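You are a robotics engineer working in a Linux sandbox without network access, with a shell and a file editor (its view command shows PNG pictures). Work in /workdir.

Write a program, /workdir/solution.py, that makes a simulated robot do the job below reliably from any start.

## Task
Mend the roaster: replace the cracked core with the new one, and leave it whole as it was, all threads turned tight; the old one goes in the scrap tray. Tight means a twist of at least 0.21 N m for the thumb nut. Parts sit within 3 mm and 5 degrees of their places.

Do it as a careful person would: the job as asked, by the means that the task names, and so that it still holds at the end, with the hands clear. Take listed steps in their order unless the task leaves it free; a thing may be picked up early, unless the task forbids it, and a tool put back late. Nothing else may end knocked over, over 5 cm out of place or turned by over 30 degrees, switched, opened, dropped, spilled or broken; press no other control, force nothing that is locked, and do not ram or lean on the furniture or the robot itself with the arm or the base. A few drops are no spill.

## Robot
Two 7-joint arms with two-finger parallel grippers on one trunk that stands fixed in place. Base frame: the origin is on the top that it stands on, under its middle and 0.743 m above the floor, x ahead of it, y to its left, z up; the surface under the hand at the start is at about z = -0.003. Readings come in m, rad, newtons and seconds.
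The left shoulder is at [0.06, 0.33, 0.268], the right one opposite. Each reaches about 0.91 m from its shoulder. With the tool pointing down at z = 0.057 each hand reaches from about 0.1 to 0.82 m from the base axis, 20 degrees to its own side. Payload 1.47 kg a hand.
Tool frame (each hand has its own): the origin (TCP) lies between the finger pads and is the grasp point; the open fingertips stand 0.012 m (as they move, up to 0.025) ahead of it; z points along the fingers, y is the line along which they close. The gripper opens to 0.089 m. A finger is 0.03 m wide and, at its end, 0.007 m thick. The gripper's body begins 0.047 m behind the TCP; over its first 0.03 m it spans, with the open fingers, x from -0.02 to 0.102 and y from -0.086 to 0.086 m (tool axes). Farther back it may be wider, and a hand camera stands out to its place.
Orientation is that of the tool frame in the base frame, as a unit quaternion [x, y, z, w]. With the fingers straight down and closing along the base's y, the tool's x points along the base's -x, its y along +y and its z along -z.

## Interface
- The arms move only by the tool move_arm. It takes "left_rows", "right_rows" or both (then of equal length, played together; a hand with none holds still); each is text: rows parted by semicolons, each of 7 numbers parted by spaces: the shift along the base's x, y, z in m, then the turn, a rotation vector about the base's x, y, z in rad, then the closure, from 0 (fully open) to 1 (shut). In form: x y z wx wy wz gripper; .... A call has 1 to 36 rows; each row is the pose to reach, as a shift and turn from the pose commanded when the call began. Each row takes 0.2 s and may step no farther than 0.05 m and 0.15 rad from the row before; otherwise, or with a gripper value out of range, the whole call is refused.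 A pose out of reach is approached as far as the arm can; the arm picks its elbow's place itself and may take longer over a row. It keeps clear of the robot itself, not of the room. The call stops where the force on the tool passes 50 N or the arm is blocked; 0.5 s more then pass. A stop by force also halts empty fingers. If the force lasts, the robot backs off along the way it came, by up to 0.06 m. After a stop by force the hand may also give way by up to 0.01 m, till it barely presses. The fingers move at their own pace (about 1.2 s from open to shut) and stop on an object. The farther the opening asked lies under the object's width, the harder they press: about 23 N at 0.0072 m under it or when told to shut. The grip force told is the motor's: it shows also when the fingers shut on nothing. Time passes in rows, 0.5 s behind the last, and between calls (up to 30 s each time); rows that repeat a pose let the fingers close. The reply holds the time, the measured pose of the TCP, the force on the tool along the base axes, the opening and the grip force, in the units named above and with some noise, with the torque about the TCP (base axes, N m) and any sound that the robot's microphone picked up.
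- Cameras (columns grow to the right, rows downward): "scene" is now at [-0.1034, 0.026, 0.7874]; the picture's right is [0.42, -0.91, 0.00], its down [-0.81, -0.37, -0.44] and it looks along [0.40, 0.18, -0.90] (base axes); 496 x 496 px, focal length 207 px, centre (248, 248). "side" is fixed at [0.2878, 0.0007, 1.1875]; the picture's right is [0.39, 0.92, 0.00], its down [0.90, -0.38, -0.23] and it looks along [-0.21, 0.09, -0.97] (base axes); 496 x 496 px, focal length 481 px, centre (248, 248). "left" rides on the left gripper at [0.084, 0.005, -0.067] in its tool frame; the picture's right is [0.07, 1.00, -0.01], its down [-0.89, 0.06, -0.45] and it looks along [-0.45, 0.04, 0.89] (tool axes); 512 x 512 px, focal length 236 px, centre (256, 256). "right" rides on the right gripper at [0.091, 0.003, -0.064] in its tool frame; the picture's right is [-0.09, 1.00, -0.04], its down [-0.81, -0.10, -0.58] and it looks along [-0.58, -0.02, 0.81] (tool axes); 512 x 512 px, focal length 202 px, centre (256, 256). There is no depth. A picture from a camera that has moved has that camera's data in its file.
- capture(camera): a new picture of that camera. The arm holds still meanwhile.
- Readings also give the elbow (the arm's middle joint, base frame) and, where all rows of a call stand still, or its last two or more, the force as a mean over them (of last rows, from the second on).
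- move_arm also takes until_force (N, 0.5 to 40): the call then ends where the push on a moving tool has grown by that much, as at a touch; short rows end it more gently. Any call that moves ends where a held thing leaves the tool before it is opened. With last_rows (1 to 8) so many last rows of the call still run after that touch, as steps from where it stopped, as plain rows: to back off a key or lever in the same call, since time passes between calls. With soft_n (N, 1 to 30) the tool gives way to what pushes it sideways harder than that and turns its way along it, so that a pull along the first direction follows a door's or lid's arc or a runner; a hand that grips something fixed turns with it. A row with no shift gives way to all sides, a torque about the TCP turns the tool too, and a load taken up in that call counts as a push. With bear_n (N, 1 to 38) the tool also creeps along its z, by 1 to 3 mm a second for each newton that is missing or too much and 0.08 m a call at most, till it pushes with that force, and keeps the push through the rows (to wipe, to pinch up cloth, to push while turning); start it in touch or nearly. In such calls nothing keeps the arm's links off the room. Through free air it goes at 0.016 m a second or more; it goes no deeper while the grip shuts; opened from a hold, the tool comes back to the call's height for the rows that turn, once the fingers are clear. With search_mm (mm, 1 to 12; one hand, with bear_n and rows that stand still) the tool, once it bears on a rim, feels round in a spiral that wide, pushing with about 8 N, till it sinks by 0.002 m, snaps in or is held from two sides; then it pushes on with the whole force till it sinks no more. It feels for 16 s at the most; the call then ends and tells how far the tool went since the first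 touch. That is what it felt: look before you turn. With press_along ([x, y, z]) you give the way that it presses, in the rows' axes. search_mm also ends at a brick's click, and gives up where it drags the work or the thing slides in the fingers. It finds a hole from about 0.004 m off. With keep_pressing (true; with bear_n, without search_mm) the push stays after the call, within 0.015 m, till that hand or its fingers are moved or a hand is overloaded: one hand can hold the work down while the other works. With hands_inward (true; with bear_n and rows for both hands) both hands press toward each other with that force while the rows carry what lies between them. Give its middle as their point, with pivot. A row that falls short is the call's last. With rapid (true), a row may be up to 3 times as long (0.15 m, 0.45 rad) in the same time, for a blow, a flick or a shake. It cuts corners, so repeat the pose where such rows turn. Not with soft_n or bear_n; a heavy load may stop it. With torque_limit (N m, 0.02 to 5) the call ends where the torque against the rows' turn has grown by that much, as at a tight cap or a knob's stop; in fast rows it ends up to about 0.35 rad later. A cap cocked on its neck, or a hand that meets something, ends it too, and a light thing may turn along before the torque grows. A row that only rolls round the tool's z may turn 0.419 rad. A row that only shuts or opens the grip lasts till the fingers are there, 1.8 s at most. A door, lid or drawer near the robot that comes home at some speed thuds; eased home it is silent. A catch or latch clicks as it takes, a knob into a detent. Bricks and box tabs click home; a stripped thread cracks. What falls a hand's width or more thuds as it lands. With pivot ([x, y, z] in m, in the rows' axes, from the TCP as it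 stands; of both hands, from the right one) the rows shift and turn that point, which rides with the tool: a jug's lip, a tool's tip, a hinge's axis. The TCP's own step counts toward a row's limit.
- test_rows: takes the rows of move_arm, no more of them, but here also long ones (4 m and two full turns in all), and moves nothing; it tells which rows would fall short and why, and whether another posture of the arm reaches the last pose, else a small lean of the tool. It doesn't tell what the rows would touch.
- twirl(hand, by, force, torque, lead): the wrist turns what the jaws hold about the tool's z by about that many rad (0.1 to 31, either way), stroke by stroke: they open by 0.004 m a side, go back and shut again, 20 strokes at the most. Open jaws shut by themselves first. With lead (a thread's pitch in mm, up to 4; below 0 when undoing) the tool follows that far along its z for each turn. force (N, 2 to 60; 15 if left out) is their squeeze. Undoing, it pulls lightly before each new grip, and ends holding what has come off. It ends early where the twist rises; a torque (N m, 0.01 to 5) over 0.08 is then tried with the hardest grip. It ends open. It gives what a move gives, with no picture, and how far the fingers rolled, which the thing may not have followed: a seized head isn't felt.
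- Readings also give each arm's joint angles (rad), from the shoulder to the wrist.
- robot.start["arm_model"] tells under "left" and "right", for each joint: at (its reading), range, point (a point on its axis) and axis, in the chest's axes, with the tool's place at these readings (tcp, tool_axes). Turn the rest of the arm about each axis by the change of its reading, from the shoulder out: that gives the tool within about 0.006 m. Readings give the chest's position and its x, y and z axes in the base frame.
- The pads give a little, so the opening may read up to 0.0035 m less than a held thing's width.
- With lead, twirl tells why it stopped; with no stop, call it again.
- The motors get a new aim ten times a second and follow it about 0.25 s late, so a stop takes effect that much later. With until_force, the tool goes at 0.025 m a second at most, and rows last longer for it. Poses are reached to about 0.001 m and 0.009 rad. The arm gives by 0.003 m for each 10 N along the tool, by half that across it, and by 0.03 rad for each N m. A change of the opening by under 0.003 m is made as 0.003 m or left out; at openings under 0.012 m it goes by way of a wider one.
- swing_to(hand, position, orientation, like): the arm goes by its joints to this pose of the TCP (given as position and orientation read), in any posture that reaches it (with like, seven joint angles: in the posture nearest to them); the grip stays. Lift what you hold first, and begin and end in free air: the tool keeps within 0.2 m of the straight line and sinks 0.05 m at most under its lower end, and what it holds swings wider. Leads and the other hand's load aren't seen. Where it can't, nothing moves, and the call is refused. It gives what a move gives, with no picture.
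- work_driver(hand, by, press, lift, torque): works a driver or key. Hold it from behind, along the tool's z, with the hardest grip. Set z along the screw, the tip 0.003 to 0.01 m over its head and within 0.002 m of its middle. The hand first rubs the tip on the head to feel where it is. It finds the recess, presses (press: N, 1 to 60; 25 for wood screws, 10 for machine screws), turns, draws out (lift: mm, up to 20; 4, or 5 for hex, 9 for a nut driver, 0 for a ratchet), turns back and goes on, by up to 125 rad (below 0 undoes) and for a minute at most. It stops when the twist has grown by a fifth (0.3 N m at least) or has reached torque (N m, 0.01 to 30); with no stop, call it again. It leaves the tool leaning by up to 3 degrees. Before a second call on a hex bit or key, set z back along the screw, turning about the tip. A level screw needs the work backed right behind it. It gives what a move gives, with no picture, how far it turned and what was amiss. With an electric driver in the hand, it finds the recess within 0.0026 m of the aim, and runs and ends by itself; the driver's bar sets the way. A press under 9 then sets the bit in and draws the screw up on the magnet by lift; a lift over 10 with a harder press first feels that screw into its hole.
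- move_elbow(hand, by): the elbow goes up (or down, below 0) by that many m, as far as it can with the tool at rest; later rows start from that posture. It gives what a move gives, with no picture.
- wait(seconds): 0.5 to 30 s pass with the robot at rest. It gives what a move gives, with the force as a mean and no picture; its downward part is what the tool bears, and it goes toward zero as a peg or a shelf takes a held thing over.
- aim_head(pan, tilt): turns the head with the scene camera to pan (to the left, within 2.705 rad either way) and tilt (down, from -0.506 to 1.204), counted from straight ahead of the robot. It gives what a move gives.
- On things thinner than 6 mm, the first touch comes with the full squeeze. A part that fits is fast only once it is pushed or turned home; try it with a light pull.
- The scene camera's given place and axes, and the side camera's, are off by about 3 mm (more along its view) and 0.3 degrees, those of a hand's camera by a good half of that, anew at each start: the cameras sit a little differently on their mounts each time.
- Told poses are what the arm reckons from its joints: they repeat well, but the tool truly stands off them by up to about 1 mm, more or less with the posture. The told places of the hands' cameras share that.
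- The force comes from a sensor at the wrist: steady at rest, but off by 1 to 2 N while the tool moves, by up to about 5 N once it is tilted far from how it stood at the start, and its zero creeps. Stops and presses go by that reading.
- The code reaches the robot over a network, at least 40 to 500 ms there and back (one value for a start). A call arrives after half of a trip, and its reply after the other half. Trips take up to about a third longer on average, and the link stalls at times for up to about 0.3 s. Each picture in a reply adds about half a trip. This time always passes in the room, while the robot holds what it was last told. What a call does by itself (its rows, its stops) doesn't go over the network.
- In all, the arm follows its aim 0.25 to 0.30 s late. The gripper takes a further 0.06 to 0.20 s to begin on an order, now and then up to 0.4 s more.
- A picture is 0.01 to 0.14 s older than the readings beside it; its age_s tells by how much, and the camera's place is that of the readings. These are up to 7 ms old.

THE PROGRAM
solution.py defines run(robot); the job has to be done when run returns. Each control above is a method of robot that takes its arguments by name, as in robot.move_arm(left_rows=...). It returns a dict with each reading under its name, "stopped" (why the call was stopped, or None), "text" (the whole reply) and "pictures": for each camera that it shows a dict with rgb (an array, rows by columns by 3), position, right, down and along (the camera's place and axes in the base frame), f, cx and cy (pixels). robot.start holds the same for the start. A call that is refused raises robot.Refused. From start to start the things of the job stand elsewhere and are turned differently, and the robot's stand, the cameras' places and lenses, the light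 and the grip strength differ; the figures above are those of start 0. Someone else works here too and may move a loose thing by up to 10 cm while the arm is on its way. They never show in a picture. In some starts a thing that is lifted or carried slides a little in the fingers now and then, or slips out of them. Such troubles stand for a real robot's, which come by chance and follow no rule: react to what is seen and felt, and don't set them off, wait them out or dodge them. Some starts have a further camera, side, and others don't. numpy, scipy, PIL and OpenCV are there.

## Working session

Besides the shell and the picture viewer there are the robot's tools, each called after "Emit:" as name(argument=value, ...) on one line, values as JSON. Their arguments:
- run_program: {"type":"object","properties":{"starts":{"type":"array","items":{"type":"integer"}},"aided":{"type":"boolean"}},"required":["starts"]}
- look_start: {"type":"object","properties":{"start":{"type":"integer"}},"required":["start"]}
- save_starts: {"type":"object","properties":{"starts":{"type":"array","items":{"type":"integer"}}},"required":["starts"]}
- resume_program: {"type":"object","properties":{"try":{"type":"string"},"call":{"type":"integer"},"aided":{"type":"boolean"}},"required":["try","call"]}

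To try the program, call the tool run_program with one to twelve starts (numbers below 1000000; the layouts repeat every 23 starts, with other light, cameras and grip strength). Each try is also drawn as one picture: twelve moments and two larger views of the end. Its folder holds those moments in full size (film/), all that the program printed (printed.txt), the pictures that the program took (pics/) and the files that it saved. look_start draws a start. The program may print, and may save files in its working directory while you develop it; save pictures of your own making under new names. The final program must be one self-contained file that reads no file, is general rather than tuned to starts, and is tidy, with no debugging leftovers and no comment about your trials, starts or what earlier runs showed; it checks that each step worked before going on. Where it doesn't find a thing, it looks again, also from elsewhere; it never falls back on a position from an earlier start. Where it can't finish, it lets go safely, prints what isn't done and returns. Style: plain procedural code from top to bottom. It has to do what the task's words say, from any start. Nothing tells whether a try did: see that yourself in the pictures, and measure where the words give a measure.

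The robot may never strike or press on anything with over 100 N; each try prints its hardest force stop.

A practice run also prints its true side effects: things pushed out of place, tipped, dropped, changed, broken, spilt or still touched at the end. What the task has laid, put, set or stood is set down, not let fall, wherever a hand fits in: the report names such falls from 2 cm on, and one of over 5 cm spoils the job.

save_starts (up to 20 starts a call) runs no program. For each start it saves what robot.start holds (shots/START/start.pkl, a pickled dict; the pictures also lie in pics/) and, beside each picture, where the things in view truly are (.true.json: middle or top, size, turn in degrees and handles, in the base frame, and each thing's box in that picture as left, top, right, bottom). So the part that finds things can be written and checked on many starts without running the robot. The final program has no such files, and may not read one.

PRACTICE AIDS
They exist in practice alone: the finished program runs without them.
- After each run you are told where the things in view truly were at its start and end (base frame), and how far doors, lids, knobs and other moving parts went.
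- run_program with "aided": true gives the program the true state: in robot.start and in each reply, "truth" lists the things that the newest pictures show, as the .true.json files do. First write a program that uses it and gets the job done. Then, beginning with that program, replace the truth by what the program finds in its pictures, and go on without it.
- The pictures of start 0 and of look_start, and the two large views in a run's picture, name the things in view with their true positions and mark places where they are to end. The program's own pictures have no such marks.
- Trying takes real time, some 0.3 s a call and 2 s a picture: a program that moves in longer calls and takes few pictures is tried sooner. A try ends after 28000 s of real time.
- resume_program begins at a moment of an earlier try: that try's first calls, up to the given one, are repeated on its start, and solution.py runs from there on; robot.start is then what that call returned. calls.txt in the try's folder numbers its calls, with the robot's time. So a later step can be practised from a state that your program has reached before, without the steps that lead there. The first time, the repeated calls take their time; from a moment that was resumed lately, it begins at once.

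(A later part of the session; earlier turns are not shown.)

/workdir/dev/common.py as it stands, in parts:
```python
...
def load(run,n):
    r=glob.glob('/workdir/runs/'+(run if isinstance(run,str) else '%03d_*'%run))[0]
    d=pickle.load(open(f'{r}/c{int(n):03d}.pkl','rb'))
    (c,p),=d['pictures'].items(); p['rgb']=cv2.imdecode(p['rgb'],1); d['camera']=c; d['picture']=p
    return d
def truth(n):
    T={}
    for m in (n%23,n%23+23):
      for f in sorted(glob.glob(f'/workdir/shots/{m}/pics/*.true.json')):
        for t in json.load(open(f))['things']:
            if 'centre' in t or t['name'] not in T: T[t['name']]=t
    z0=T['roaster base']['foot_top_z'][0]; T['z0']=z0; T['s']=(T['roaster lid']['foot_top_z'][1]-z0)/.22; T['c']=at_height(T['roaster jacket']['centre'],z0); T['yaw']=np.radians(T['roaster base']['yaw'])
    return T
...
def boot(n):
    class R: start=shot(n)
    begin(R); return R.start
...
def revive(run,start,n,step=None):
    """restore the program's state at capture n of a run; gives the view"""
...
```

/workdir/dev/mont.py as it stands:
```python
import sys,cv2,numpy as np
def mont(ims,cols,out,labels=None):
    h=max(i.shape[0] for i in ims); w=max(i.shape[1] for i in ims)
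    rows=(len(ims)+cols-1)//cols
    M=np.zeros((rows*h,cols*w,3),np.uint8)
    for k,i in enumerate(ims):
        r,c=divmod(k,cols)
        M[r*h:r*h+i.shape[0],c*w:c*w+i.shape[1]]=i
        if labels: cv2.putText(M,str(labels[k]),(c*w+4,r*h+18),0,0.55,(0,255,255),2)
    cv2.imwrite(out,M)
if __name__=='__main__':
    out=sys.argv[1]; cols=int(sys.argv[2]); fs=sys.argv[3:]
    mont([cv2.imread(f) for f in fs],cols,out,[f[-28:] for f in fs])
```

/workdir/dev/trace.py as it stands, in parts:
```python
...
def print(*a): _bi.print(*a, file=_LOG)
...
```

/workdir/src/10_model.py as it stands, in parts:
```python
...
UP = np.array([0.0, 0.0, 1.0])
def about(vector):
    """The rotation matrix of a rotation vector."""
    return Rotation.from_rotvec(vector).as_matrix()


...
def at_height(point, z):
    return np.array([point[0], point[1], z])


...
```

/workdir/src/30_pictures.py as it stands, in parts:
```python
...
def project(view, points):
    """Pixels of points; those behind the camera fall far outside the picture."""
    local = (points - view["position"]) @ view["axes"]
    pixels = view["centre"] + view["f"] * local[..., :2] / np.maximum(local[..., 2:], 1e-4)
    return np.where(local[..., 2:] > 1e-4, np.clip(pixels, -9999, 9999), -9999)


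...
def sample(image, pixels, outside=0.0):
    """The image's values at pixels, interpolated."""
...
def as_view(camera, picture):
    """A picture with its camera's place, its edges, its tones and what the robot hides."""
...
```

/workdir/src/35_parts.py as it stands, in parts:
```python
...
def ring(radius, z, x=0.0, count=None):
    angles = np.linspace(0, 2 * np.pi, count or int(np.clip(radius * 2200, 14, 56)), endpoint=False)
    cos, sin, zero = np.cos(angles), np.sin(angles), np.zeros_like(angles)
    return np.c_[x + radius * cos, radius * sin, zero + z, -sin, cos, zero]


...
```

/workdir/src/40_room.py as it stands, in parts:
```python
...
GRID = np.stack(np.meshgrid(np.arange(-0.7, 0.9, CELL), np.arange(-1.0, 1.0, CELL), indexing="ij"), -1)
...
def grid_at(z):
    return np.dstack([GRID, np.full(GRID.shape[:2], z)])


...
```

```bash
cd /workdir && cat > dev/moved.py <<'E'
import sys,glob,pickle,numpy as np
for r in sorted(glob.glob('/workdir/runs/%s_*'%sys.argv[1])):
    last={}
    for f in sorted(glob.glob(r+'/c[0-9]*.pkl')):
        d=pickle.load(open(f,'rb'))
        for t in d.get('truth',[]):
            n=t['name']; p=t.get('centre') or t.get('top')
            if p is None or n in('thumb nut','roaster lid','clamp yoke','roaster jacket','cracked core'): continue
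            if n in last and np.linalg.norm(np.subtract(p,last[n]))>.004 and not(n=='new core' and p[2]>.075): print(r[-14:],f[-8:-4],n,last[n],p)
            last[n]=p
E
python3 dev/moved.py '0*'
```

```text
uns/005_start2 c003 scrap tray [0.215, -0.467, 0.001] [0.215, -0.467, 0.013]
uns/005_start2 c006 scrap tray [0.215, -0.467, 0.013] [0.215, -0.467, 0.001]
uns/005_start2 c006 scrap tray [0.215, -0.467, 0.001] [0.215, -0.467, 0.013]
uns/008_start2 c003 scrap tray [0.215, -0.467, 0.001] [0.215, -0.467, 0.013]
uns/008_start2 c006 scrap tray [0.215, -0.467, 0.013] [0.215, -0.467, 0.001]
uns/008_start2 c006 scrap tray [0.215, -0.467, 0.001] [0.215, -0.467, 0.013]
uns/008_start2 c010 scrap tray [0.215, -0.467, 0.013] [0.215, -0.467, 0.001]
uns/008_start2 c023 scrap tray [0.215, -0.467, 0.001] [0.215, -0.467, 0.013]
uns/008_start2 c027 scrap tray [0.215, -0.467, 0.013] [0.215, -0.467, 0.001]
uns/008_start2 c027 scrap tray [0.215, -0.467, 0.001] [0.215, -0.467, 0.013]
uns/008_start2 c032 scrap tray [0.215, -0.467, 0.013] [0.215, -0.467, 0.001]
uns/008_start2 c032 scrap tray [0.215, -0.467, 0.001] [0.215, -0.467, 0.013]
uns/008_start2 c037 scrap tray [0.215, -0.467, 0.013] [0.215, -0.467, 0.001]
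uns/008_start2 c037 scrap tray [0.215, -0.467, 0.001] [0.215, -0.467, 0.013]
uns/008_start2 c042 scrap tray [0.215, -0.467, 0.013] [0.215, -0.467, 0.001]
uns/008_start2 c042 scrap tray [0.215, -0.467, 0.001] [0.215, -0.467, 0.013]
uns/008_start2 c045 scrap tray [0.215, -0.467, 0.013] [0.215, -0.467, 0.001]
uns/008_start2 c045 scrap tray [0.215, -0.467, 0.001] [0.215, -0.467, 0.013]
uns/008_start2 c048 scrap tray [0.215, -0.467, 0.013] [0.215, -0.467, 0.001]
uns/008_start2 c048 scrap tray [0.215, -0.467, 0.001] [0.215, -0.467, 0.013]
uns/008_start2 c052 scrap tray [0.215, -0.467, 0.013] [0.215, -0.467, 0.001]
uns/008_start2 c062 scrap tray [0.215, -0.467, 0.001] [0.215, -0.467, 0.013]
uns/008_start2 c066 scrap tray [0.215, -0.467, 0.013] [0.215, -0.467, 0.001]
uns/008_start2 c066 scrap tray [0.215, -0.467, 0.001] [0.215, -0.467, 0.013]
uns/008_start2 c070 scrap tray [0.215, -0.467, 0.013] [0.215, -0.467, 0.001]
uns/008_start2 c070 scrap tray [0.215, -0.467, 0.001] [0.215, -0.467, 0.013]
uns/008_start2 c075 scrap tray [0.215, -0.467, 0.013] [0.215, -0.467, 0.001]
uns/008_start2 c075 scrap tray [0.215, -0.467, 0.001] [0.215, -0.467, 0.013]
uns/008_start2 c080 scrap tray [0.215, -0.467, 0.013] [0.215, -0.467, 0.001]
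uns/008_start2 c080 scrap tray [0.215, -0.467, 0.001] [0.215, -0.467, 0.013]
uns/008_start2 c085 scrap tray [0.215, -0.467, 0.013] [0.215, -0.467, 0.001]
uns/008_start2 c085 scrap tray [0.215, -0.467, 0.001] [0.215, -0.467, 0.013]
uns/008_start2 c090 scrap tray [0.215, -0.467, 0.013] [0.215, -0.467, 0.001]
uns/008_start2 c090 scrap tray [0.215, -0.467, 0.001] [0.215, -0.467, 0.013]
uns/008_start2 c095 scrap tray [0.215, -0.467, 0.013] [0.215, -0.467, 0.001]
uns/008_start2 c095 scrap tray [0.215, -0.467, 0.001] [0.215, -0.467, 0.013]
uns/008_start2 c100 scrap tray [0.215, -0.467, 0.013] [0.215, -0.467, 0.001]
uns/008_start2 c100 scrap tray [0.215, -0.467, 0.001] [0.215, -0.467, 0.013]
uns/008_start2 c103 scrap tray [0.215, -0.467, 0.013] [0.215, -0.467, 0.001]
uns/008_start2 c103 scrap tray [0.215, -0.467, 0.001] [0.215, -0.467, 0.013]
uns/008_start2 c106 scrap tray [0.215, -0.467, 0.013] [0.215, -0.467, 0.001]
uns/008_start2 c106 scrap tray [0.215, -0.467, 0.001] [0.215, -0.467, 0.013]
uns/008_start2 c110 scrap tray [0.215, -0.467, 0.013] [0.215, -0.467, 0.001]
uns/010_start2 c006 scrap tray [0.215, -0.467, 0.001] [0.215, -0.467, 0.013]
uns/010_start2 c010 scrap tray [0.215, -0.467, 0.013] [0.215, -0.467, 0.001]
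uns/010_start2 c010 scrap tray [0.215, -0.467, 0.001] [0.215, -0.467, 0.013]
uns/010_start2 c012 scrap tray [0.215, -0.467, 0.013] [0.215, -0.467, 0.001]
uns/010_start2 c012 scrap tray [0.215, -0.467, 0.001] [0.215, -0.467, 0.013]
uns/010_start2 c014 scrap tray [0.215, -0.467, 0.013] [0.215, -0.467, 0.001]
uns/010_start2 c014 scrap tray [0.215, -0.467, 0.001] [0.215, -0.467, 0.013]
uns/010_start2 c022 scrap tray [0.215, -0.467, 0.013] [0.215, -0.467, 0.001]
uns/010_start2 c026 scrap tray [0.215, -0.467, 0.001] [0.215, -0.467, 0.013]
uns/010_start2 c028 scrap tray [0.215, -0.467, 0.013] [0.215, -0.467, 0.001]
uns/010_start2 c028 scrap tray [0.215, -0.467, 0.001] [0.215, -0.467, 0.013]
uns/010_start2 c031 scrap tray [0.215, -0.467, 0.013] [0.215, -0.467, 0.001]
uns/010_start2 c031 scrap tray [0.215, -0.467, 0.001] [0.215, -0.467, 0.013]
uns/010_start2 c033 scrap tray [0.215, -0.467, 0.013] [0.215, -0.467, 0.001]
uns/010_start2 c033 scrap tray [0.215, -0.467, 0.001] [0.215, -0.467, 0.013]
uns/010_start2 c035 scrap tray [0.215, -0.467, 0.013] [0.215, -0.467, 0.001]
uns/010_start2 c038 scrap tray [0.215, -0.467, 0.001] [0.215, -0.467, 0.013]
uns/010_start2 c042 scrap tray [0.215, -0.467, 0.013] [0.215, -0.467, 0.001]
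uns/010_start2 c042 scrap tray [0.215, -0.467, 0.001] [0.215, -0.467, 0.013]
uns/010_start2 c044 scrap tray [0.215, -0.467, 0.013] [0.215, -0.467, 0.001]
uns/010_start2 c044 scrap tray [0.215, -0.467, 0.001] [0.215, -0.467, 0.013]
uns/010_start2 c048 scrap tray [0.215, -0.467, 0.013] [0.215, -0.467, 0.001]
uns/010_start2 c048 scrap tray [0.215, -0.467, 0.001] [0.215, -0.467, 0.013]
uns/010_start2 c050 scrap tray [0.215, -0.467, 0.013] [0.215, -0.467, 0.001]
uns/010_start2 c050 scrap tray [0.215, -0.467, 0.001] [0.215, -0.467, 0.013]
uns/010_start2 c053 scrap tray [0.215, -0.467, 0.013] [0.215, -0.467, 0.001]
uns/010_start2 c053 scrap tray [0.215, -0.467, 0.001] [0.215, -0.467, 0.013]
uns/010_start2 c059 scrap tray [0.215, -0.467, 0.013] [0.215, -0.467, 0.001]
uns/010_start2 c059 scrap tray [0.215, -0.467, 0.001] [0.215, -0.467, 0.013]
uns/010_start2 c061 scrap tray [0.215, -0.467, 0.013] [0.215, -0.467, 0.001]
uns/010_start2 c061 scrap tray [0.215, -0.467, 0.001] [0.215, -0.467, 0.013]
uns/010_start2 c062 scrap tray [0.215, -0.467, 0.013] [0.215, -0.467, 0.001]
uns/010_start2 c062 scrap tray [0.215, -0.467, 0.001] [0.215, -0.467, 0.013]
uns/011_start2 c012 scrap tray [0.215, -0.467, 0.001] [0.215, -0.467, 0.013]
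uns/011_start2 c014 scrap tray [0.215, -0.467, 0.013] [0.215, -0.467, 0.001]
uns/011_start2 c014 scrap tray [0.215, -0.467, 0.001] [0.215, -0.467, 0.013]
uns/011_start2 c016 scrap tray [0.215, -0.467, 0.013] [0.215, -0.467, 0.001]
uns/011_start2 c016 scrap tray [0.215, -0.467, 0.001] [0.215, -0.467, 0.013]
uns/011_start2 c018 scrap tray [0.215, -0.467, 0.013] [0.215, -0.467, 0.001]
uns/011_start2 c018 scrap tray [0.215, -0.467, 0.001] [0.215, -0.467, 0.013]
uns/011_start2 c020 scrap tray [0.215, -0.467, 0.013] [0.215, -0.467, 0.001]
uns/011_start2 c020 scrap tray [0.215, -0.467, 0.001] [0.215, -0.467, 0.013]
uns/011_start2 c022 scrap tray [0.215, -0.467, 0.013] [0.215, -0.467, 0.001]
uns/011_start2 c022 scrap tray [0.215, -0.467, 0.001] [0.215, -0.467, 0.013]
uns/011_start2 c026 scrap tray [0.215, -0.467, 0.013] [0.215, -0.467, 0.001]
uns/011_start2 c026 scrap tray [0.215, -0.467, 0.001] [0.215, -0.467, 0.013]
uns/011_start2 c031 scrap tray [0.215, -0.467, 0.013] [0.215, -0.467, 0.001]
uns/011_start2 c031 scrap tray [0.215, -0.467, 0.001] [0.215, -0.467, 0.013]
uns/011_start2 c036 scrap tray [0.215, -0.467, 0.013] [0.215, -0.467, 0.001]
uns/011_start2 c036 scrap tray [0.215, -0.467, 0.001] [0.215, -0.467, 0.013]
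uns/011_start2 c043 scrap tray [0.215, -0.467, 0.013] [0.215, -0.467, 0.001]
uns/011_start2 c051 scrap tray [0.215, -0.467, 0.001] [0.215, -0.467, 0.013]
uns/011_start2 c053 scrap tray [0.215, -0.467, 0.013] [0.215, -0.467, 0.001]
uns/011_start2 c053 scrap tray [0.215, -0.467, 0.001] [0.215, -0.467, 0.013]
uns/011_start2 c057 scrap tray [0.215, -0.467, 0.013] [0.215, -0.467, 0.001]
uns/011_start2 c057 scrap tray [0.215, -0.467, 0.001] [0.215, -0.467, 0.013]
uns/011_start2 c059 scrap tray [0.215, -0.467, 0.013] [0.215, -0.467, 0.001]
uns/011_start2 c059 scrap tray [0.215, -0.467, 0.001] [0.215, -0.467, 0.013]
uns/011_start2 c063 scrap tray [0.215, -0.467, 0.013] [0.215, -0.467, 0.001]
uns/011_start2 c063 scrap tray [0.215, -0.467, 0.001] [0.215, -0.467, 0.013]
uns/011_start2 c068 scrap tray [0.215, -0.467, 0.013] [0.215, -0.467, 0.001]
uns/011_start2 c068 scrap tray [0.215, -0.467, 0.001] [0.215, -0.467, 0.013]
uns/011_start2 c073 scrap tray [0.215, -0.467, 0.013] [0.215, -0.467, 0.001]
uns/011_start2 c073 scrap tray [0.215, -0.467, 0.001] [0.215, -0.467, 0.013]
uns/011_start2 c078 scrap tray [0.215, -0.467, 0.013] [0.215, -0.467, 0.001]
uns/011_start2 c078 scrap tray [0.215, -0.467, 0.001] [0.215, -0.467, 0.013]
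uns/011_start2 c081 scrap tray [0.215, -0.467, 0.013] [0.215, -0.467, 0.001]
uns/011_start2 c084 scrap tray [0.215, -0.467, 0.001] [0.215, -0.467, 0.013]
uns/011_start2 c088 scrap tray [0.215, -0.467, 0.013] [0.215, -0.467, 0.001]
uns/011_start2 c088 scrap tray [0.215, -0.467, 0.001] [0.215, -0.467, 0.013]
uns/011_start2 c090 scrap tray [0.215, -0.467, 0.013] [0.215, -0.467, 0.001]
uns/011_start2 c090 scrap tray [0.215, -0.467, 0.001] [0.215, -0.467, 0.013]
uns/011_start2 c094 scrap tray [0.215, -0.467, 0.013] [0.215, -0.467, 0.001]
uns/011_start2 c094 scrap tray [0.215, -0.467, 0.001] [0.215, -0.467, 0.013]
uns/011_start2 c096 scrap tray [0.215, -0.467, 0.013] [0.215, -0.467, 0.001]
uns/011_start2 c096 scrap tray [0.215, -0.467, 0.001] [0.215, -0.467, 0.013]
uns/011_start2 c100 scrap tray [0.215, -0.467, 0.013] [0.215, -0.467, 0.001]
uns/011_start2 c100 scrap tray [0.215, -0.467, 0.001] [0.215, -0.467, 0.013]
uns/011_start2 c102 scrap tray [0.215, -0.467, 0.013] [0.215, -0.467, 0.001]
uns/011_start2 c102 scrap tray [0.215, -0.467, 0.001] [0.215, -0.467, 0.013]
uns/011_start2 c106 scrap tray [0.215, -0.467, 0.013] [0.215, -0.467, 0.001]
uns/011_start2 c106 scrap tray [0.215, -0.467, 0.001] [0.215, -0.467, 0.013]
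uns/011_start2 c111 scrap tray [0.215, -0.467, 0.013] [0.215, -0.467, 0.001]
uns/011_start2 c111 scrap tray [0.215, -0.467, 0.001] [0.215, -0.467, 0.013]
uns/011_start2 c116 scrap tray [0.215, -0.467, 0.013] [0.215, -0.467, 0.001]
uns/011_start2 c116 scrap tray [0.215, -0.467, 0.001] [0.215, -0.467, 0.013]
uns/011_start2 c121 scrap tray [0.215, -0.467, 0.013] [0.215, -0.467, 0.001]
uns/011_start2 c121 scrap tray [0.215, -0.467, 0.001] [0.215, -0.467, 0.013]
uns/011_start2 c126 scrap tray [0.215, -0.467, 0.013] [0.215, -0.467, 0.001]
uns/011_start2 c126 scrap tray [0.215, -0.467, 0.001] [0.215, -0.467, 0.013]
uns/011_start2 c128 scrap tray [0.215, -0.467, 0.013] [0.215, -0.467, 0.001]
uns/011_start2 c128 scrap tray [0.215, -0.467, 0.001] [0.215, -0.467, 0.013]
uns/011_start2 c130 scrap tray [0.215, -0.467, 0.013] [0.215, -0.467, 0.001]
uns/011_start2 c130 scrap tray [0.215, -0.467, 0.001] [0.215, -0.467, 0.013]
uns/011_start2 c132 scrap tray [0.215, -0.467, 0.013] [0.215, -0.467, 0.001]
uns/011_start2 c132 scrap tray [0.215, -0.467, 0.001] [0.215, -0.467, 0.013]
uns/011_start2 c136 scrap tray [0.215, -0.467, 0.013] [0.215, -0.467, 0.001]
uns/011_start2 c140 scrap tray [0.215, -0.467, 0.001] [0.215, -0.467, 0.013]
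uns/011_start2 c144 scrap tray [0.215, -0.467, 0.013] [0.215, -0.467, 0.001]
uns/011_start2 c144 scrap tray [0.215, -0.467, 0.001] [0.215, -0.467, 0.013]
uns/011_start2 c146 scrap tray [0.215, -0.467, 0.013] [0.215, -0.467, 0.001]
uns/011_start2 c146 scrap tray [0.215, -0.467, 0.001] [0.215, -0.467, 0.013]
uns/012_start2 c016 scrap tray [0.215, -0.467, 0.001] [0.215, -0.467, 0.013]
uns/012_start2 c021 scrap tray [0.215, -0.467, 0.013] [0.215, -0.467, 0.001]
uns/012_start2 c021 scrap tray [0.215, -0.467, 0.001] [0.215, -0.467, 0.013]
uns/012_start2 c026 scrap tray [0.215, -0.467, 0.013] [0.215, -0.467, 0.001]
uns/012_start2 c026 scrap tray [0.215, -0.467, 0.001] [0.215, -0.467, 0.013]
uns/012_start2 c031 scrap tray [0.215, -0.467, 0.013] [0.215, -0.467, 0.001]
uns/012_start2 c031 scrap tray [0.215, -0.467, 0.001] [0.215, -0.467, 0.013]
uns/012_start2 c033 scrap tray [0.215, -0.467, 0.013] [0.215, -0.467, 0.001]
uns/012_start2 c033 scrap tray [0.215, -0.467, 0.001] [0.215, -0.467, 0.013]
uns/012_start2 c036 scrap tray [0.215, -0.467, 0.013] [0.215, -0.467, 0.001]
uns/012_start2 c036 scrap tray [0.215, -0.467, 0.001] [0.215, -0.467, 0.013]
uns/012_start2 c039 scrap tray [0.215, -0.467, 0.013] [0.215, -0.467, 0.001]
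uns/012_start2 c039 scrap tray [0.215, -0.467, 0.001] [0.215, -0.467, 0.013]
uns/012_start2 c042 scrap tray [0.215, -0.467, 0.013] [0.215, -0.467, 0.001]
uns/012_start2 c042 scrap tray [0.215, -0.467, 0.001] [0.215, -0.467, 0.013]
uns/012_start2 c045 scrap tray [0.215, -0.467, 0.013] [0.215, -0.467, 0.001]
uns/012_start2 c045 scrap tray [0.215, -0.467, 0.001] [0.215, -0.467, 0.013]
uns/012_start2 c048 scrap tray [0.215, -0.467, 0.013] [0.215, -0.467, 0.001]
uns/012_start2 c048 scrap tray [0.215, -0.467, 0.001] [0.215, -0.467, 0.013]
uns/012_start2 c051 scrap tray [0.215, -0.467, 0.013] [0.215, -0.467, 0.001]
uns/012_start2 c051 scrap tray [0.215, -0.467, 0.001] [0.215, -0.467, 0.013]
uns/012_start2 c054 scrap tray [0.215, -0.467, 0.013] [0.215, -0.467, 0.001]
uns/012_start2 c054 scrap tray [0.215, -0.467, 0.001] [0.215, -0.467, 0.013]
uns/012_start2 c057 scrap tray [0.215, -0.467, 0.013] [0.215, -0.467, 0.001]
uns/012_start2 c057 scrap tray [0.215, -0.467, 0.001] [0.215, -0.467, 0.013]
uns/012_start2 c060 scrap tray [0.215, -0.467, 0.013] [0.215, -0.467, 0.001]
uns/012_start2 c060 scrap tray [0.215, -0.467, 0.001] [0.215, -0.467, 0.013]
uns/012_start2 c062 scrap tray [0.215, -0.467, 0.013] [0.215, -0.467, 0.001]
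uns/012_start2 c062 scrap tray [0.215, -0.467, 0.001] [0.215, -0.467, 0.013]
uns/012_start2 c064 scrap tray [0.215, -0.467, 0.013] [0.215, -0.467, 0.001]
uns/012_start2 c064 scrap tray [0.215, -0.467, 0.001] [0.215, -0.467, 0.013]
uns/012_start2 c066 scrap tray [0.215, -0.467, 0.013] [0.215, -0.467, 0.001]
uns/012_start2 c066 scrap tray [0.215, -0.467, 0.001] [0.215, -0.467, 0.013]
uns/012_start2 c068 scrap tray [0.215, -0.467, 0.013] [0.215, -0.467, 0.001]
uns/012_start2 c068 scrap tray [0.215, -0.467, 0.001] [0.215, -0.467, 0.013]
uns/012_start2 c070 scrap tray [0.215, -0.467, 0.013] [0.215, -0.467, 0.001]
uns/012_start2 c070 scrap tray [0.215, -0.467, 0.001] [0.215, -0.467, 0.013]
uns/012_start2 c072 scrap tray [0.215, -0.467, 0.013] [0.215, -0.467, 0.001]
uns/012_start2 c072 scrap tray [0.215, -0.467, 0.001] [0.215, -0.467, 0.013]
uns/012_start2 c074 scrap tray [0.215, -0.467, 0.013] [0.215, -0.467, 0.001]
uns/012_start2 c074 scrap tray [0.215, -0.467, 0.001] [0.215, -0.467, 0.013]
uns/012_start2 c076 scrap tray [0.215, -0.467, 0.013] [0.215, -0.467, 0.001]
uns/012_start2 c090 scrap tray [0.215, -0.467, 0.001] [0.215, -0.467, 0.013]
uns/012_start2 c094 scrap tray [0.215, -0.467, 0.013] [0.215, -0.467, 0.001]
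uns/012_start2 c094 scrap tray [0.215, -0.467, 0.001] [0.215, -0.467, 0.013]
uns/012_start2 c098 scrap tray [0.215, -0.467, 0.013] [0.215, -0.467, 0.001]
uns/012_start2 c098 scrap tray [0.215, -0.467, 0.001] [0.215, -0.467, 0.013]
uns/012_start2 c101 scrap tray [0.215, -0.467, 0.013] [0.215, -0.467, 0.001]
uns/012_start2 c101 scrap tray [0.215, -0.467, 0.001] [0.215, -0.467, 0.013]
uns/012_start2 c104 scrap tray [0.215, -0.467, 0.013] [0.215, -0.467, 0.001]
< truncated lines 196-684 >
...561, 0.007] [0.038, -0.561, -0.004]
ns/018_start17 c215 scrap tray [0.038, -0.561, -0.004] [0.038, -0.561, 0.007]
ns/018_start17 c220 scrap tray [0.038, -0.561, 0.007] [0.038, -0.561, -0.004]
ns/018_start17 c220 scrap tray [0.038, -0.561, -0.004] [0.038, -0.561, 0.007]
ns/018_start17 c225 scrap tray [0.038, -0.561, 0.007] [0.038, -0.561, -0.004]
ns/018_start17 c225 scrap tray [0.038, -0.561, -0.004] [0.038, -0.561, 0.007]
ns/018_start17 c230 scrap tray [0.038, -0.561, 0.007] [0.038, -0.561, -0.004]
ns/018_start17 c230 scrap tray [0.038, -0.561, -0.004] [0.038, -0.561, 0.007]
ns/018_start17 c235 scrap tray [0.038, -0.561, 0.007] [0.038, -0.561, -0.004]
ns/018_start17 c235 scrap tray [0.038, -0.561, -0.004] [0.038, -0.561, 0.007]
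ns/018_start17 c240 scrap tray [0.038, -0.561, 0.007] [0.038, -0.561, -0.004]
ns/018_start17 c240 scrap tray [0.038, -0.561, -0.004] [0.038, -0.561, 0.007]
ns/018_start17 c245 scrap tray [0.038, -0.561, 0.007] [0.038, -0.561, -0.004]
ns/018_start17 c245 scrap tray [0.038, -0.561, -0.004] [0.038, -0.561, 0.007]
ns/018_start17 c250 scrap tray [0.038, -0.561, 0.007] [0.038, -0.561, -0.004]
ns/018_start17 c250 scrap tray [0.038, -0.561, -0.004] [0.038, -0.561, 0.007]
ns/018_start17 c255 scrap tray [0.038, -0.561, 0.007] [0.038, -0.561, -0.004]
ns/018_start17 c255 scrap tray [0.038, -0.561, -0.004] [0.038, -0.561, 0.007]
ns/018_start17 c260 scrap tray [0.038, -0.561, 0.007] [0.038, -0.561, -0.004]
ns/018_start17 c260 scrap tray [0.038, -0.561, -0.004] [0.038, -0.561, 0.007]
ns/018_start17 c267 scrap tray [0.038, -0.561, 0.007] [0.038, -0.561, -0.004]
ns/018_start17 c267 scrap tray [0.038, -0.561, -0.004] [0.038, -0.561, 0.007]
ns/018_start17 c274 scrap tray [0.038, -0.561, 0.007] [0.038, -0.561, -0.004]
ns/018_start17 c274 scrap tray [0.038, -0.561, -0.004] [0.038, -0.561, 0.007]
ns/018_start17 c281 scrap tray [0.038, -0.561, 0.007] [0.038, -0.561, -0.004]
ns/018_start17 c281 scrap tray [0.038, -0.561, -0.004] [0.038, -0.561, 0.007]
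ns/018_start17 c288 scrap tray [0.038, -0.561, 0.007] [0.038, -0.561, -0.004]
ns/018_start17 c288 scrap tray [0.038, -0.561, -0.004] [0.038, -0.561, 0.007]
ns/018_start17 c295 scrap tray [0.038, -0.561, 0.007] [0.038, -0.561, -0.004]
ns/018_start17 c295 scrap tray [0.038, -0.561, -0.004] [0.038, -0.561, 0.007]
ns/018_start17 c306 scrap tray [0.038, -0.561, 0.007] [0.038, -0.561, -0.004]
ns/018_start17 c366 scrap tray [0.038, -0.561, -0.004] [0.038, -0.561, 0.007]
uns/018_start2 c008 scrap tray [0.215, -0.467, 0.001] [0.215, -0.467, 0.013]
uns/018_start2 c010 scrap tray [0.215, -0.467, 0.013] [0.215, -0.467, 0.001]
uns/018_start2 c010 scrap tray [0.215, -0.467, 0.001] [0.215, -0.467, 0.013]
uns/018_start2 c013 scrap tray [0.215, -0.467, 0.013] [0.215, -0.467, 0.001]
uns/018_start2 c013 scrap tray [0.215, -0.467, 0.001] [0.215, -0.467, 0.013]
uns/018_start2 c015 scrap tray [0.215, -0.467, 0.013] [0.215, -0.467, 0.001]
uns/018_start2 c015 scrap tray [0.215, -0.467, 0.001] [0.215, -0.467, 0.013]
uns/018_start2 c023 scrap tray [0.215, -0.467, 0.013] [0.215, -0.467, 0.001]
uns/018_start2 c023 scrap tray [0.215, -0.467, 0.001] [0.215, -0.467, 0.013]
uns/018_start2 c030 scrap tray [0.215, -0.467, 0.013] [0.215, -0.467, 0.001]
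uns/018_start2 c030 scrap tray [0.215, -0.467, 0.001] [0.215, -0.467, 0.013]
uns/018_start2 c033 scrap tray [0.215, -0.467, 0.013] [0.215, -0.467, 0.001]
uns/018_start2 c033 scrap tray [0.215, -0.467, 0.001] [0.215, -0.467, 0.013]
uns/018_start2 c035 scrap tray [0.215, -0.467, 0.013] [0.215, -0.467, 0.001]
uns/018_start2 c035 scrap tray [0.215, -0.467, 0.001] [0.215, -0.467, 0.013]
uns/018_start2 c042 scrap tray [0.215, -0.467, 0.013] [0.215, -0.467, 0.001]
uns/018_start2 c042 scrap tray [0.215, -0.467, 0.001] [0.215, -0.467, 0.013]
uns/018_start2 c047 scrap tray [0.215, -0.467, 0.013] [0.215, -0.467, 0.001]
uns/018_start2 c047 scrap tray [0.215, -0.467, 0.001] [0.215, -0.467, 0.013]
uns/018_start2 c052 scrap tray [0.215, -0.467, 0.013] [0.215, -0.467, 0.001]
uns/018_start2 c052 scrap tray [0.215, -0.467, 0.001] [0.215, -0.467, 0.013]
uns/018_start2 c057 scrap tray [0.215, -0.467, 0.013] [0.215, -0.467, 0.001]
uns/018_start2 c057 scrap tray [0.215, -0.467, 0.001] [0.215, -0.467, 0.013]
uns/018_start2 c062 scrap tray [0.215, -0.467, 0.013] [0.215, -0.467, 0.001]
uns/018_start2 c062 scrap tray [0.215, -0.467, 0.001] [0.215, -0.467, 0.013]
uns/018_start2 c067 scrap tray [0.215, -0.467, 0.013] [0.215, -0.467, 0.001]
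uns/018_start2 c067 scrap tray [0.215, -0.467, 0.001] [0.215, -0.467, 0.013]
uns/018_start2 c074 scrap tray [0.215, -0.467, 0.013] [0.215, -0.467, 0.001]
uns/018_start2 c074 scrap tray [0.215, -0.467, 0.001] [0.215, -0.467, 0.013]
uns/018_start2 c081 scrap tray [0.215, -0.467, 0.013] [0.215, -0.467, 0.001]
uns/018_start2 c081 scrap tray [0.215, -0.467, 0.001] [0.215, -0.467, 0.013]
uns/018_start2 c088 scrap tray [0.215, -0.467, 0.013] [0.215, -0.467, 0.001]
uns/018_start2 c088 scrap tray [0.215, -0.467, 0.001] [0.215, -0.467, 0.013]
uns/018_start2 c092 scrap tray [0.215, -0.467, 0.013] [0.215, -0.467, 0.001]
uns/018_start2 c092 scrap tray [0.215, -0.467, 0.001] [0.215, -0.467, 0.013]
uns/018_start2 c094 scrap tray [0.215, -0.467, 0.013] [0.215, -0.467, 0.001]
uns/018_start2 c094 scrap tray [0.215, -0.467, 0.001] [0.215, -0.467, 0.013]
uns/018_start2 c101 scrap tray [0.215, -0.467, 0.013] [0.215, -0.467, 0.001]
uns/018_start2 c101 scrap tray [0.215, -0.467, 0.001] [0.215, -0.467, 0.013]
uns/018_start2 c106 scrap tray [0.215, -0.467, 0.013] [0.215, -0.467, 0.001]
uns/018_start2 c106 scrap tray [0.215, -0.467, 0.001] [0.215, -0.467, 0.013]
uns/018_start2 c111 scrap tray [0.215, -0.467, 0.013] [0.215, -0.467, 0.001]
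uns/018_start2 c111 scrap tray [0.215, -0.467, 0.001] [0.215, -0.467, 0.013]
uns/018_start2 c116 scrap tray [0.215, -0.467, 0.013] [0.215, -0.467, 0.001]
uns/018_start2 c116 scrap tray [0.215, -0.467, 0.001] [0.215, -0.467, 0.013]
uns/018_start2 c121 scrap tray [0.215, -0.467, 0.013] [0.215, -0.467, 0.001]
uns/018_start2 c121 scrap tray [0.215, -0.467, 0.001] [0.215, -0.467, 0.013]
uns/018_start2 c126 scrap tray [0.215, -0.467, 0.013] [0.215, -0.467, 0.001]
uns/018_start2 c126 scrap tray [0.215, -0.467, 0.001] [0.215, -0.467, 0.013]
uns/018_start2 c131 scrap tray [0.215, -0.467, 0.013] [0.215, -0.467, 0.001]
uns/018_start2 c131 scrap tray [0.215, -0.467, 0.001] [0.215, -0.467, 0.013]
uns/018_start2 c141 scrap tray [0.215, -0.467, 0.013] [0.215, -0.467, 0.001]
uns/018_start2 c141 scrap tray [0.215, -0.467, 0.001] [0.215, -0.467, 0.013]
uns/018_start2 c148 scrap tray [0.215, -0.467, 0.013] [0.215, -0.467, 0.001]
uns/018_start2 c148 scrap tray [0.215, -0.467, 0.001] [0.215, -0.467, 0.013]
uns/018_start2 c152 scrap tray [0.215, -0.467, 0.013] [0.215, -0.467, 0.001]
uns/018_start2 c152 scrap tray [0.215, -0.467, 0.001] [0.215, -0.467, 0.013]
uns/018_start2 c154 scrap tray [0.215, -0.467, 0.013] [0.215, -0.467, 0.001]
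uns/018_start2 c154 scrap tray [0.215, -0.467, 0.001] [0.215, -0.467, 0.013]
ns/018_start21 c005 scrap tray [0.058, 0.184, 0.003] [0.058, 0.184, 0.013]
ns/018_start21 c007 scrap tray [0.058, 0.184, 0.013] [0.058, 0.184, 0.003]
ns/018_start21 c010 scrap tray [0.058, 0.184, 0.003] [0.058, 0.184, 0.013]
ns/018_start21 c012 scrap tray [0.058, 0.184, 0.013] [0.058, 0.184, 0.003]
ns/018_start21 c012 scrap tray [0.058, 0.184, 0.003] [0.058, 0.184, 0.013]
ns/018_start21 c020 scrap tray [0.058, 0.184, 0.013] [0.058, 0.184, 0.003]
ns/018_start21 c020 scrap tray [0.058, 0.184, 0.003] [0.058, 0.184, 0.013]
ns/018_start21 c027 scrap tray [0.058, 0.184, 0.013] [0.058, 0.184, 0.003]
ns/018_start21 c027 scrap tray [0.058, 0.184, 0.003] [0.058, 0.184, 0.013]
ns/018_start21 c031 scrap tray [0.058, 0.184, 0.013] [0.058, 0.184, 0.003]
ns/018_start21 c031 scrap tray [0.058, 0.184, 0.003] [0.058, 0.184, 0.013]
ns/018_start21 c033 scrap tray [0.058, 0.184, 0.013] [0.058, 0.184, 0.003]
ns/018_start21 c033 scrap tray [0.058, 0.184, 0.003] [0.058, 0.184, 0.013]
ns/018_start21 c040 scrap tray [0.058, 0.184, 0.013] [0.058, 0.184, 0.003]
ns/018_start21 c040 scrap tray [0.058, 0.184, 0.003] [0.058, 0.184, 0.013]
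ns/018_start21 c045 scrap tray [0.058, 0.184, 0.013] [0.058, 0.184, 0.003]
ns/018_start21 c045 scrap tray [0.058, 0.184, 0.003] [0.058, 0.184, 0.013]
ns/018_start21 c050 scrap tray [0.058, 0.184, 0.013] [0.058, 0.184, 0.003]
ns/018_start21 c050 scrap tray [0.058, 0.184, 0.003] [0.058, 0.184, 0.013]
ns/018_start21 c055 scrap tray [0.058, 0.184, 0.013] [0.058, 0.184, 0.003]
ns/018_start21 c055 scrap tray [0.058, 0.184, 0.003] [0.058, 0.184, 0.013]
ns/018_start21 c060 scrap tray [0.058, 0.184, 0.013] [0.058, 0.184, 0.003]
ns/018_start21 c060 scrap tray [0.058, 0.184, 0.003] [0.058, 0.184, 0.013]
ns/018_start21 c065 scrap tray [0.058, 0.184, 0.013] [0.058, 0.184, 0.003]
ns/018_start21 c065 scrap tray [0.058, 0.184, 0.003] [0.058, 0.184, 0.013]
ns/018_start21 c072 scrap tray [0.058, 0.184, 0.013] [0.058, 0.184, 0.003]
ns/018_start21 c072 scrap tray [0.058, 0.184, 0.003] [0.058, 0.184, 0.013]
ns/018_start21 c080 scrap tray [0.058, 0.184, 0.013] [0.058, 0.184, 0.003]
ns/018_start21 c080 scrap tray [0.058, 0.184, 0.003] [0.058, 0.184, 0.013]
uns/018_start3 c002 scrap tray [0.157, -0.508, 0.001] [0.157, -0.508, 0.011]
uns/018_start3 c008 scrap tray [0.157, -0.508, 0.011] [0.157, -0.508, 0.001]
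uns/018_start3 c010 scrap tray [0.157, -0.508, 0.001] [0.157, -0.508, 0.011]
uns/018_start3 c013 scrap tray [0.157, -0.508, 0.011] [0.157, -0.508, 0.001]
uns/018_start3 c024 scrap tray [0.157, -0.508, 0.001] [0.157, -0.508, 0.011]
uns/018_start3 c031 scrap tray [0.157, -0.508, 0.011] [0.157, -0.508, 0.001]
uns/018_start3 c031 scrap tray [0.157, -0.508, 0.001] [0.157, -0.508, 0.011]
uns/018_start3 c035 scrap tray [0.157, -0.508, 0.011] [0.157, -0.508, 0.001]
uns/018_start3 c035 scrap tray [0.157, -0.508, 0.001] [0.157, -0.508, 0.011]
uns/018_start3 c037 scrap tray [0.157, -0.508, 0.011] [0.157, -0.508, 0.001]
uns/018_start3 c037 scrap tray [0.157, -0.508, 0.001] [0.157, -0.508, 0.011]
uns/018_start3 c044 scrap tray [0.157, -0.508, 0.011] [0.157, -0.508, 0.001]
uns/018_start3 c044 scrap tray [0.157, -0.508, 0.001] [0.157, -0.508, 0.011]
uns/018_start3 c049 scrap tray [0.157, -0.508, 0.011] [0.157, -0.508, 0.001]
uns/018_start3 c049 scrap tray [0.157, -0.508, 0.001] [0.157, -0.508, 0.011]
uns/018_start3 c054 scrap tray [0.157, -0.508, 0.011] [0.157, -0.508, 0.001]
uns/018_start3 c054 scrap tray [0.157, -0.508, 0.001] [0.157, -0.508, 0.011]
uns/018_start3 c059 scrap tray [0.157, -0.508, 0.011] [0.157, -0.508, 0.001]
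uns/018_start3 c059 scrap tray [0.157, -0.508, 0.001] [0.157, -0.508, 0.011]
uns/018_start3 c064 scrap tray [0.157, -0.508, 0.011] [0.157, -0.508, 0.001]
uns/018_start3 c064 scrap tray [0.157, -0.508, 0.001] [0.157, -0.508, 0.011]
uns/018_start3 c069 scrap tray [0.157, -0.508, 0.011] [0.157, -0.508, 0.001]
uns/018_start3 c069 scrap tray [0.157, -0.508, 0.001] [0.157, -0.508, 0.011]
uns/018_start3 c076 scrap tray [0.157, -0.508, 0.011] [0.157, -0.508, 0.001]
uns/018_start3 c076 scrap tray [0.157, -0.508, 0.001] [0.157, -0.508, 0.011]
uns/018_start3 c083 scrap tray [0.157, -0.508, 0.011] [0.157, -0.508, 0.001]
uns/018_start3 c083 scrap tray [0.157, -0.508, 0.001] [0.157, -0.508, 0.011]
uns/018_start3 c090 scrap tray [0.157, -0.508, 0.011] [0.157, -0.508, 0.001]
uns/018_start3 c090 scrap tray [0.157, -0.508, 0.001] [0.157, -0.508, 0.011]
uns/018_start7 c009 scrap tray [0.184, -0.518, -0.003] [0.184, -0.518, 0.009]
uns/018_start7 c012 scrap tray [0.184, -0.518, 0.009] [0.184, -0.518, -0.003]
uns/018_start7 c023 scrap tray [0.184, -0.518, -0.003] [0.184, -0.518, 0.009]
uns/018_start7 c030 scrap tray [0.184, -0.518, 0.009] [0.184, -0.518, -0.003]
uns/018_start7 c030 scrap tray [0.184, -0.518, -0.003] [0.184, -0.518, 0.009]
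uns/018_start7 c034 scrap tray [0.184, -0.518, 0.009] [0.184, -0.518, -0.003]
uns/018_start7 c034 scrap tray [0.184, -0.518, -0.003] [0.184, -0.518, 0.009]
uns/018_start7 c036 scrap tray [0.184, -0.518, 0.009] [0.184, -0.518, -0.003]
uns/018_start7 c036 scrap tray [0.184, -0.518, -0.003] [0.184, -0.518, 0.009]
uns/018_start7 c043 scrap tray [0.184, -0.518, 0.009] [0.184, -0.518, -0.003]
uns/018_start7 c043 scrap tray [0.184, -0.518, -0.003] [0.184, -0.518, 0.009]
uns/018_start7 c048 scrap tray [0.184, -0.518, 0.009] [0.184, -0.518, -0.003]
uns/018_start7 c048 scrap tray [0.184, -0.518, -0.003] [0.184, -0.518, 0.009]
uns/018_start7 c053 scrap tray [0.184, -0.518, 0.009] [0.184, -0.518, -0.003]
uns/018_start7 c053 scrap tray [0.184, -0.518, -0.003] [0.184, -0.518, 0.009]
uns/018_start7 c058 scrap tray [0.184, -0.518, 0.009] [0.184, -0.518, -0.003]
uns/018_start7 c058 scrap tray [0.184, -0.518, -0.003] [0.184, -0.518, 0.009]
uns/018_start7 c063 scrap tray [0.184, -0.518, 0.009] [0.184, -0.518, -0.003]
uns/018_start7 c063 scrap tray [0.184, -0.518, -0.003] [0.184, -0.518, 0.009]
uns/018_start7 c068 scrap tray [0.184, -0.518, 0.009] [0.184, -0.518, -0.003]
uns/018_start7 c068 scrap tray [0.184, -0.518, -0.003] [0.184, -0.518, 0.009]
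uns/018_start7 c075 scrap tray [0.184, -0.518, 0.009] [0.184, -0.518, -0.003]
uns/018_start7 c075 scrap tray [0.184, -0.518, -0.003] [0.184, -0.518, 0.009]
uns/018_start7 c083 scrap tray [0.184, -0.518, 0.009] [0.184, -0.518, -0.003]
uns/018_start7 c192 scrap tray [0.184, -0.518, -0.003] [0.184, -0.518, 0.009]
uns/018_start7 c195 scrap tray [0.184, -0.518, 0.009] [0.184, -0.518, -0.003]
uns/018_start7 c195 scrap tray [0.184, -0.518, -0.003] [0.184, -0.518, 0.009]
uns/018_start7 c197 scrap tray [0.184, -0.518, 0.009] [0.184, -0.518, -0.003]
uns/018_start7 c197 scrap tray [0.184, -0.518, -0.003] [0.184, -0.518, 0.009]
uns/018_start7 c206 scrap tray [0.184, -0.518, 0.009] [0.184, -0.518, -0.003]
uns/018_start7 c206 leaflet [0.482, -0.132, 0.125] [0.514, -0.132, 0.125]
uns/018_start7 c206 scrap tray [0.184, -0.518, -0.003] [0.184, -0.518, 0.009]
uns/018_start7 c209 scrap tray [0.184, -0.518, 0.009] [0.184, -0.518, -0.003]
uns/018_start7 c209 leaflet [0.514, -0.132, 0.125] [0.533, -0.126, 0.125]
uns/018_start7 c209 scrap tray [0.184, -0.518, -0.003] [0.184, -0.518, 0.009]
uns/018_start7 c213 scrap tray [0.184, -0.518, 0.009] [0.184, -0.518, -0.003]
uns/018_start7 c213 scrap tray [0.184, -0.518, -0.003] [0.184, -0.518, 0.009]
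uns/018_start7 c220 scrap tray [0.184, -0.518, 0.009] [0.184, -0.518, -0.003]
uns/018_start7 c220 scrap tray [0.184, -0.518, -0.003] [0.184, -0.518, 0.009]
uns/018_start7 c222 scrap tray [0.184, -0.518, 0.009] [0.184, -0.518, -0.003]
uns/018_start7 c222 scrap tray [0.184, -0.518, -0.003] [0.184, -0.518, 0.009]
uns/018_start7 c224 scrap tray [0.184, -0.518, 0.009] [0.184, -0.518, -0.003]
uns/018_start7 c224 scrap tray [0.184, -0.518, -0.003] [0.184, -0.518, 0.009]
uns/018_start7 c226 scrap tray [0.184, -0.518, 0.009] [0.184, -0.518, -0.003]
uns/018_start7 c226 scrap tray [0.184, -0.518, -0.003] [0.184, -0.518, 0.009]
uns/018_start7 c232 scrap tray [0.184, -0.518, 0.009] [0.184, -0.518, -0.003]
```

```bash
cd /workdir && cat > dev/t_traycol.py <<'E'
exec(open('/workdir/dev/common.py').read())
ims=[];lab=[]
for n in range(46):
    S=boot(n); T=truth(n); t=T.get('scrap tray')
    if not t: continue
    for c in ('scene',):
        v=as_view(c,S['pictures'][c]); ax=about(UP*np.radians(t['yaw']))
        g=np.stack(np.meshgrid(np.linspace(-.4,.4,9),np.linspace(-.4,.4,9),[0]),-1).reshape(-1,3)*[*t['size'],0]
        a=sample(v['tones'],project(v,t['top']+g@ax.T),np.nan)
        g2=ring(.15,0)[:,:3]; b=sample(v['tones'],project(v,t['top']+g2),np.nan)
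        b=sample(v['tones'],project(v,grid_at(0)[(np.abs(GRID - [0.1, 0]) < [0.12, 0.4]).all(2)]),np.nan)
        if np.isfinite(a[:,0]).sum()>10:
            print(n,t['size'],np.isfinite(a[:,0]).sum(),np.nanmedian(a,0).round(2),np.nanmedian(b,0).round(2),(np.nanmedian(a,0)-np.nanmedian(b,0)).round(2))
E
python3 dev/t_traycol.py
```

```text
0 [0.146, 0.148] 80 [4.14 0.01 0.17] [ 4.27  0.31 -0.55] [-0.13 -0.3   0.72]
2 [0.139, 0.16] 14 [ 4.45 -0.23  0.27] [ 5.05  0.03 -0.33] [-0.59 -0.25  0.6 ]Traceback (most recent call last):
  File "/workdir/dev/t_traycol.py", line 8, in <module>
    g=np.stack(np.meshgrid(np.linspace(-.4,.4,9),np.linspace(-.4,.4,9),[0]),-1).reshape(-1,3)*[*t['size'],0]
      ~~~~~~~~~~~~~~~~~~~~~~~~~~~~~~~~~~~~~~~~~~~~~~~~~~~~~~~~~~~~~~~~~~~~~~~~~~~~~~~~~~~~~~~^~~~~~~~~~~~~~~
ValueError: operands could not be broadcast together with shapes (81,3) (4,) 
```

```bash
cd /workdir && sed -i 's/np.subtract(p,last\[n\]))>.004/np.subtract(p,last[n])[:2])>.004/' dev/moved.py && python3 dev/moved.py '0*' | head -12; sed -i "s/\[\*t\['size'\],0\]/[*t['size'][:2],0]/; s/    if not t: continue/    if not t: continue\n    t['top']=at_height(t.get('top') or t['centre'],T['z0']+.004)/" dev/t_traycol.py; python3 dev/t_traycol.py | head -40
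```

```text
uns/018_start7 c206 leaflet [0.482, -0.132, 0.125] [0.514, -0.132, 0.125]
uns/018_start7 c209 leaflet [0.514, -0.132, 0.125] [0.533, -0.126, 0.125]
0 [0.146, 0.148] 80 [4.14 0.01 0.17] [ 4.27  0.31 -0.55] [-0.13 -0.3   0.72]
2 [0.139, 0.16] 14 [ 4.45 -0.23  0.27] [ 5.05  0.03 -0.33] [-0.6  -0.25  0.6 ]
6 [0.14, 0.163] 81 [ 4.15 -0.05  0.15] [ 4.56  0.25 -0.34] [-0.41 -0.31  0.49]
8 [0.139, 0.151] 81 [ 4.47 -0.08  0.13] [ 4.78  0.12 -0.53] [-0.31 -0.19  0.66]
10 [0.144, 0.164] 81 [ 4.28 -0.17  0.22] [ 4.65  0.18 -0.51] [-0.37 -0.35  0.72]
16 [0.155, 0.183, 0.032] 81 [ 4.65 -0.15  0.27] [ 5.03  0.12 -0.27] [-0.38 -0.27  0.53]
17 [0.158, 0.173, 0.029] 57 [ 4.17 -0.16  0.21] [ 4.63  0.09 -0.83] [-0.46 -0.25  1.05]
20 [0.132, 0.164] 81 [ 4.32 -0.2   0.36] [ 4.87  0.2  -0.31] [-0.55 -0.4   0.68]
21 [0.143, 0.158] 80 [ 4.06 -0.09  0.24] [ 4.51  0.29 -0.45] [-0.44 -0.38  0.69]
23 [0.146, 0.148] 81 [ 4.34 -0.12  0.18] [ 4.77  0.08 -0.35] [-0.43 -0.19  0.52]
24 [0.148, 0.15] 12 [ 4.33 -0.22  0.37] [ 5.    0.14 -0.18] [-0.66 -0.36  0.55]
25 [0.139, 0.16] 14 [ 4.16 -0.27  0.38] [ 4.78  0.24 -0.38] [-0.62 -0.51  0.76]
29 [0.14, 0.163] 81 [ 4.43 -0.04  0.11] [ 4.79  0.25 -0.57] [-0.37 -0.29  0.68]
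31 [0.139, 0.151] 81 [ 4.29 -0.11  0.12] [ 4.72  0.14 -0.42] [-0.44 -0.24  0.54]
33 [0.144, 0.164] 81 [ 4.06 -0.07  0.15] [ 4.64  0.22 -0.44] [-0.58 -0.29  0.58]
39 [0.155, 0.183, 0.032] 81 [ 4.2  -0.06  0.17] [ 4.61  0.18 -0.32] [-0.41 -0.24  0.49]
40 [0.158, 0.173, 0.029] 31 [ 4.35 -0.15  0.3 ] [ 4.92  0.01 -0.31] [-0.57 -0.17  0.61]
43 [0.132, 0.164] 81 [ 4.16 -0.24  0.22] [ 4.69  0.07 -0.31] [-0.53 -0.31  0.53]
44 [0.143, 0.158] 80 [ 4.35 -0.15  0.21] [ 4.74  0.08 -0.37] [-0.39 -0.23  0.58]
```

```bash
cd /workdir && cat > dev/t_traycol.py <<'E'
exec(open('/workdir/dev/common.py').read())
def stat(v,T,lab):
    t=T['scrap tray']; top=at_height(t.get('top') or t['centre'],T['z0']+.004); ax=about(UP*np.radians(t['yaw']))
    g=np.stack(np.meshgrid(np.linspace(-.3,.3,9),np.linspace(-.3,.3,9),[0]),-1).reshape(-1,3)*[*t['size'][:2],0]
    B=v['tones']@[0,-1,1]
    a=sample(B,project(v,top+g@ax.T),np.nan)
    L=T.get('leaflet'); l=[np.nan]
    if L and 'centre' in L: l=sample(B,project(v,L['centre']+g),np.nan)
    if np.isfinite(a).sum()>40 or np.isfinite(l).sum()>40: return np.nanmedian(a) if np.isfinite(a).sum()>40 else np.nan,np.nanpercentile(l,80)
import warnings; warnings.simplefilter('ignore')
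for s in (0,1,2,3,7,13,17,21):
    T=truth(s); R={}
    for f in sorted(glob.glob(f'runs/018_start{s}/c[0-9]*.pkl'))[::3][:22]:
        v=revive(18,s,int(f[-7:-4])); 
        for t in v['truth']:
            if t['name']=='leaflet' and 'centre' in t: T['leaflet']=t
        r=stat(v,T,f)
        if r: R.setdefault(v['camera'],[]).append(r)
    print(s,{c:(np.nanpercentile(np.array(R[c])[:,0],[50,100]).round(2).tolist(),np.nanpercentile(np.array(R[c])[:,1],[50,100]).round(2).tolist()) for c in R})
A=[]
for n in range(46):
    S=boot(n); T=truth(n)
    if 'scrap tray' in T:
        for c in ('scene','left','right'):
            r=stat(as_view(c,S['pictures'][c]),T,0)
            if r: A.append(r)
A=np.array(A); print(np.nanpercentile(A,[0,5,25,50,75,95,100],axis=0).T.round(2))
E
python3 dev/t_traycol.py 2>&1 | tail -12
```

```text
0 {'scene': ([0.14, 0.14], [nan, nan]), 'left': ([0.23, 0.24], [-0.55, -0.53]), 'right': ([0.35, 0.35], [-0.41, -0.41])}
1 {}
2 {'scene': ([nan, nan], [-0.11, -0.11]), 'left': ([0.42, 0.43], [-0.15, -0.11])}
3 {'scene': ([nan, nan], [-0.3, -0.3]), 'left': ([0.31, 0.37], [-0.17, -0.17])}
7 {'left': ([0.07, 0.1], [-0.46, -0.39])}
13 {'scene': ([nan, nan], [-0.2, -0.2]), 'left': ([0.24, 0.25], [-0.29, -0.29]), 'right': ([0.02, 0.51], [nan, nan])}
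17 {'scene': ([0.38, 0.38], [-0.27, -0.27]), 'left': ([0.07, 0.07], [nan, nan])}
21 {'scene': ([0.32, 0.32], [nan, nan]), 'left': ([0.33, 0.33], [nan, nan])}
[[ 0.11  0.17  0.23  0.28  0.4   0.5   0.61]
 [-0.47 -0.43 -0.36 -0.28 -0.21 -0.11  0.02]]
```

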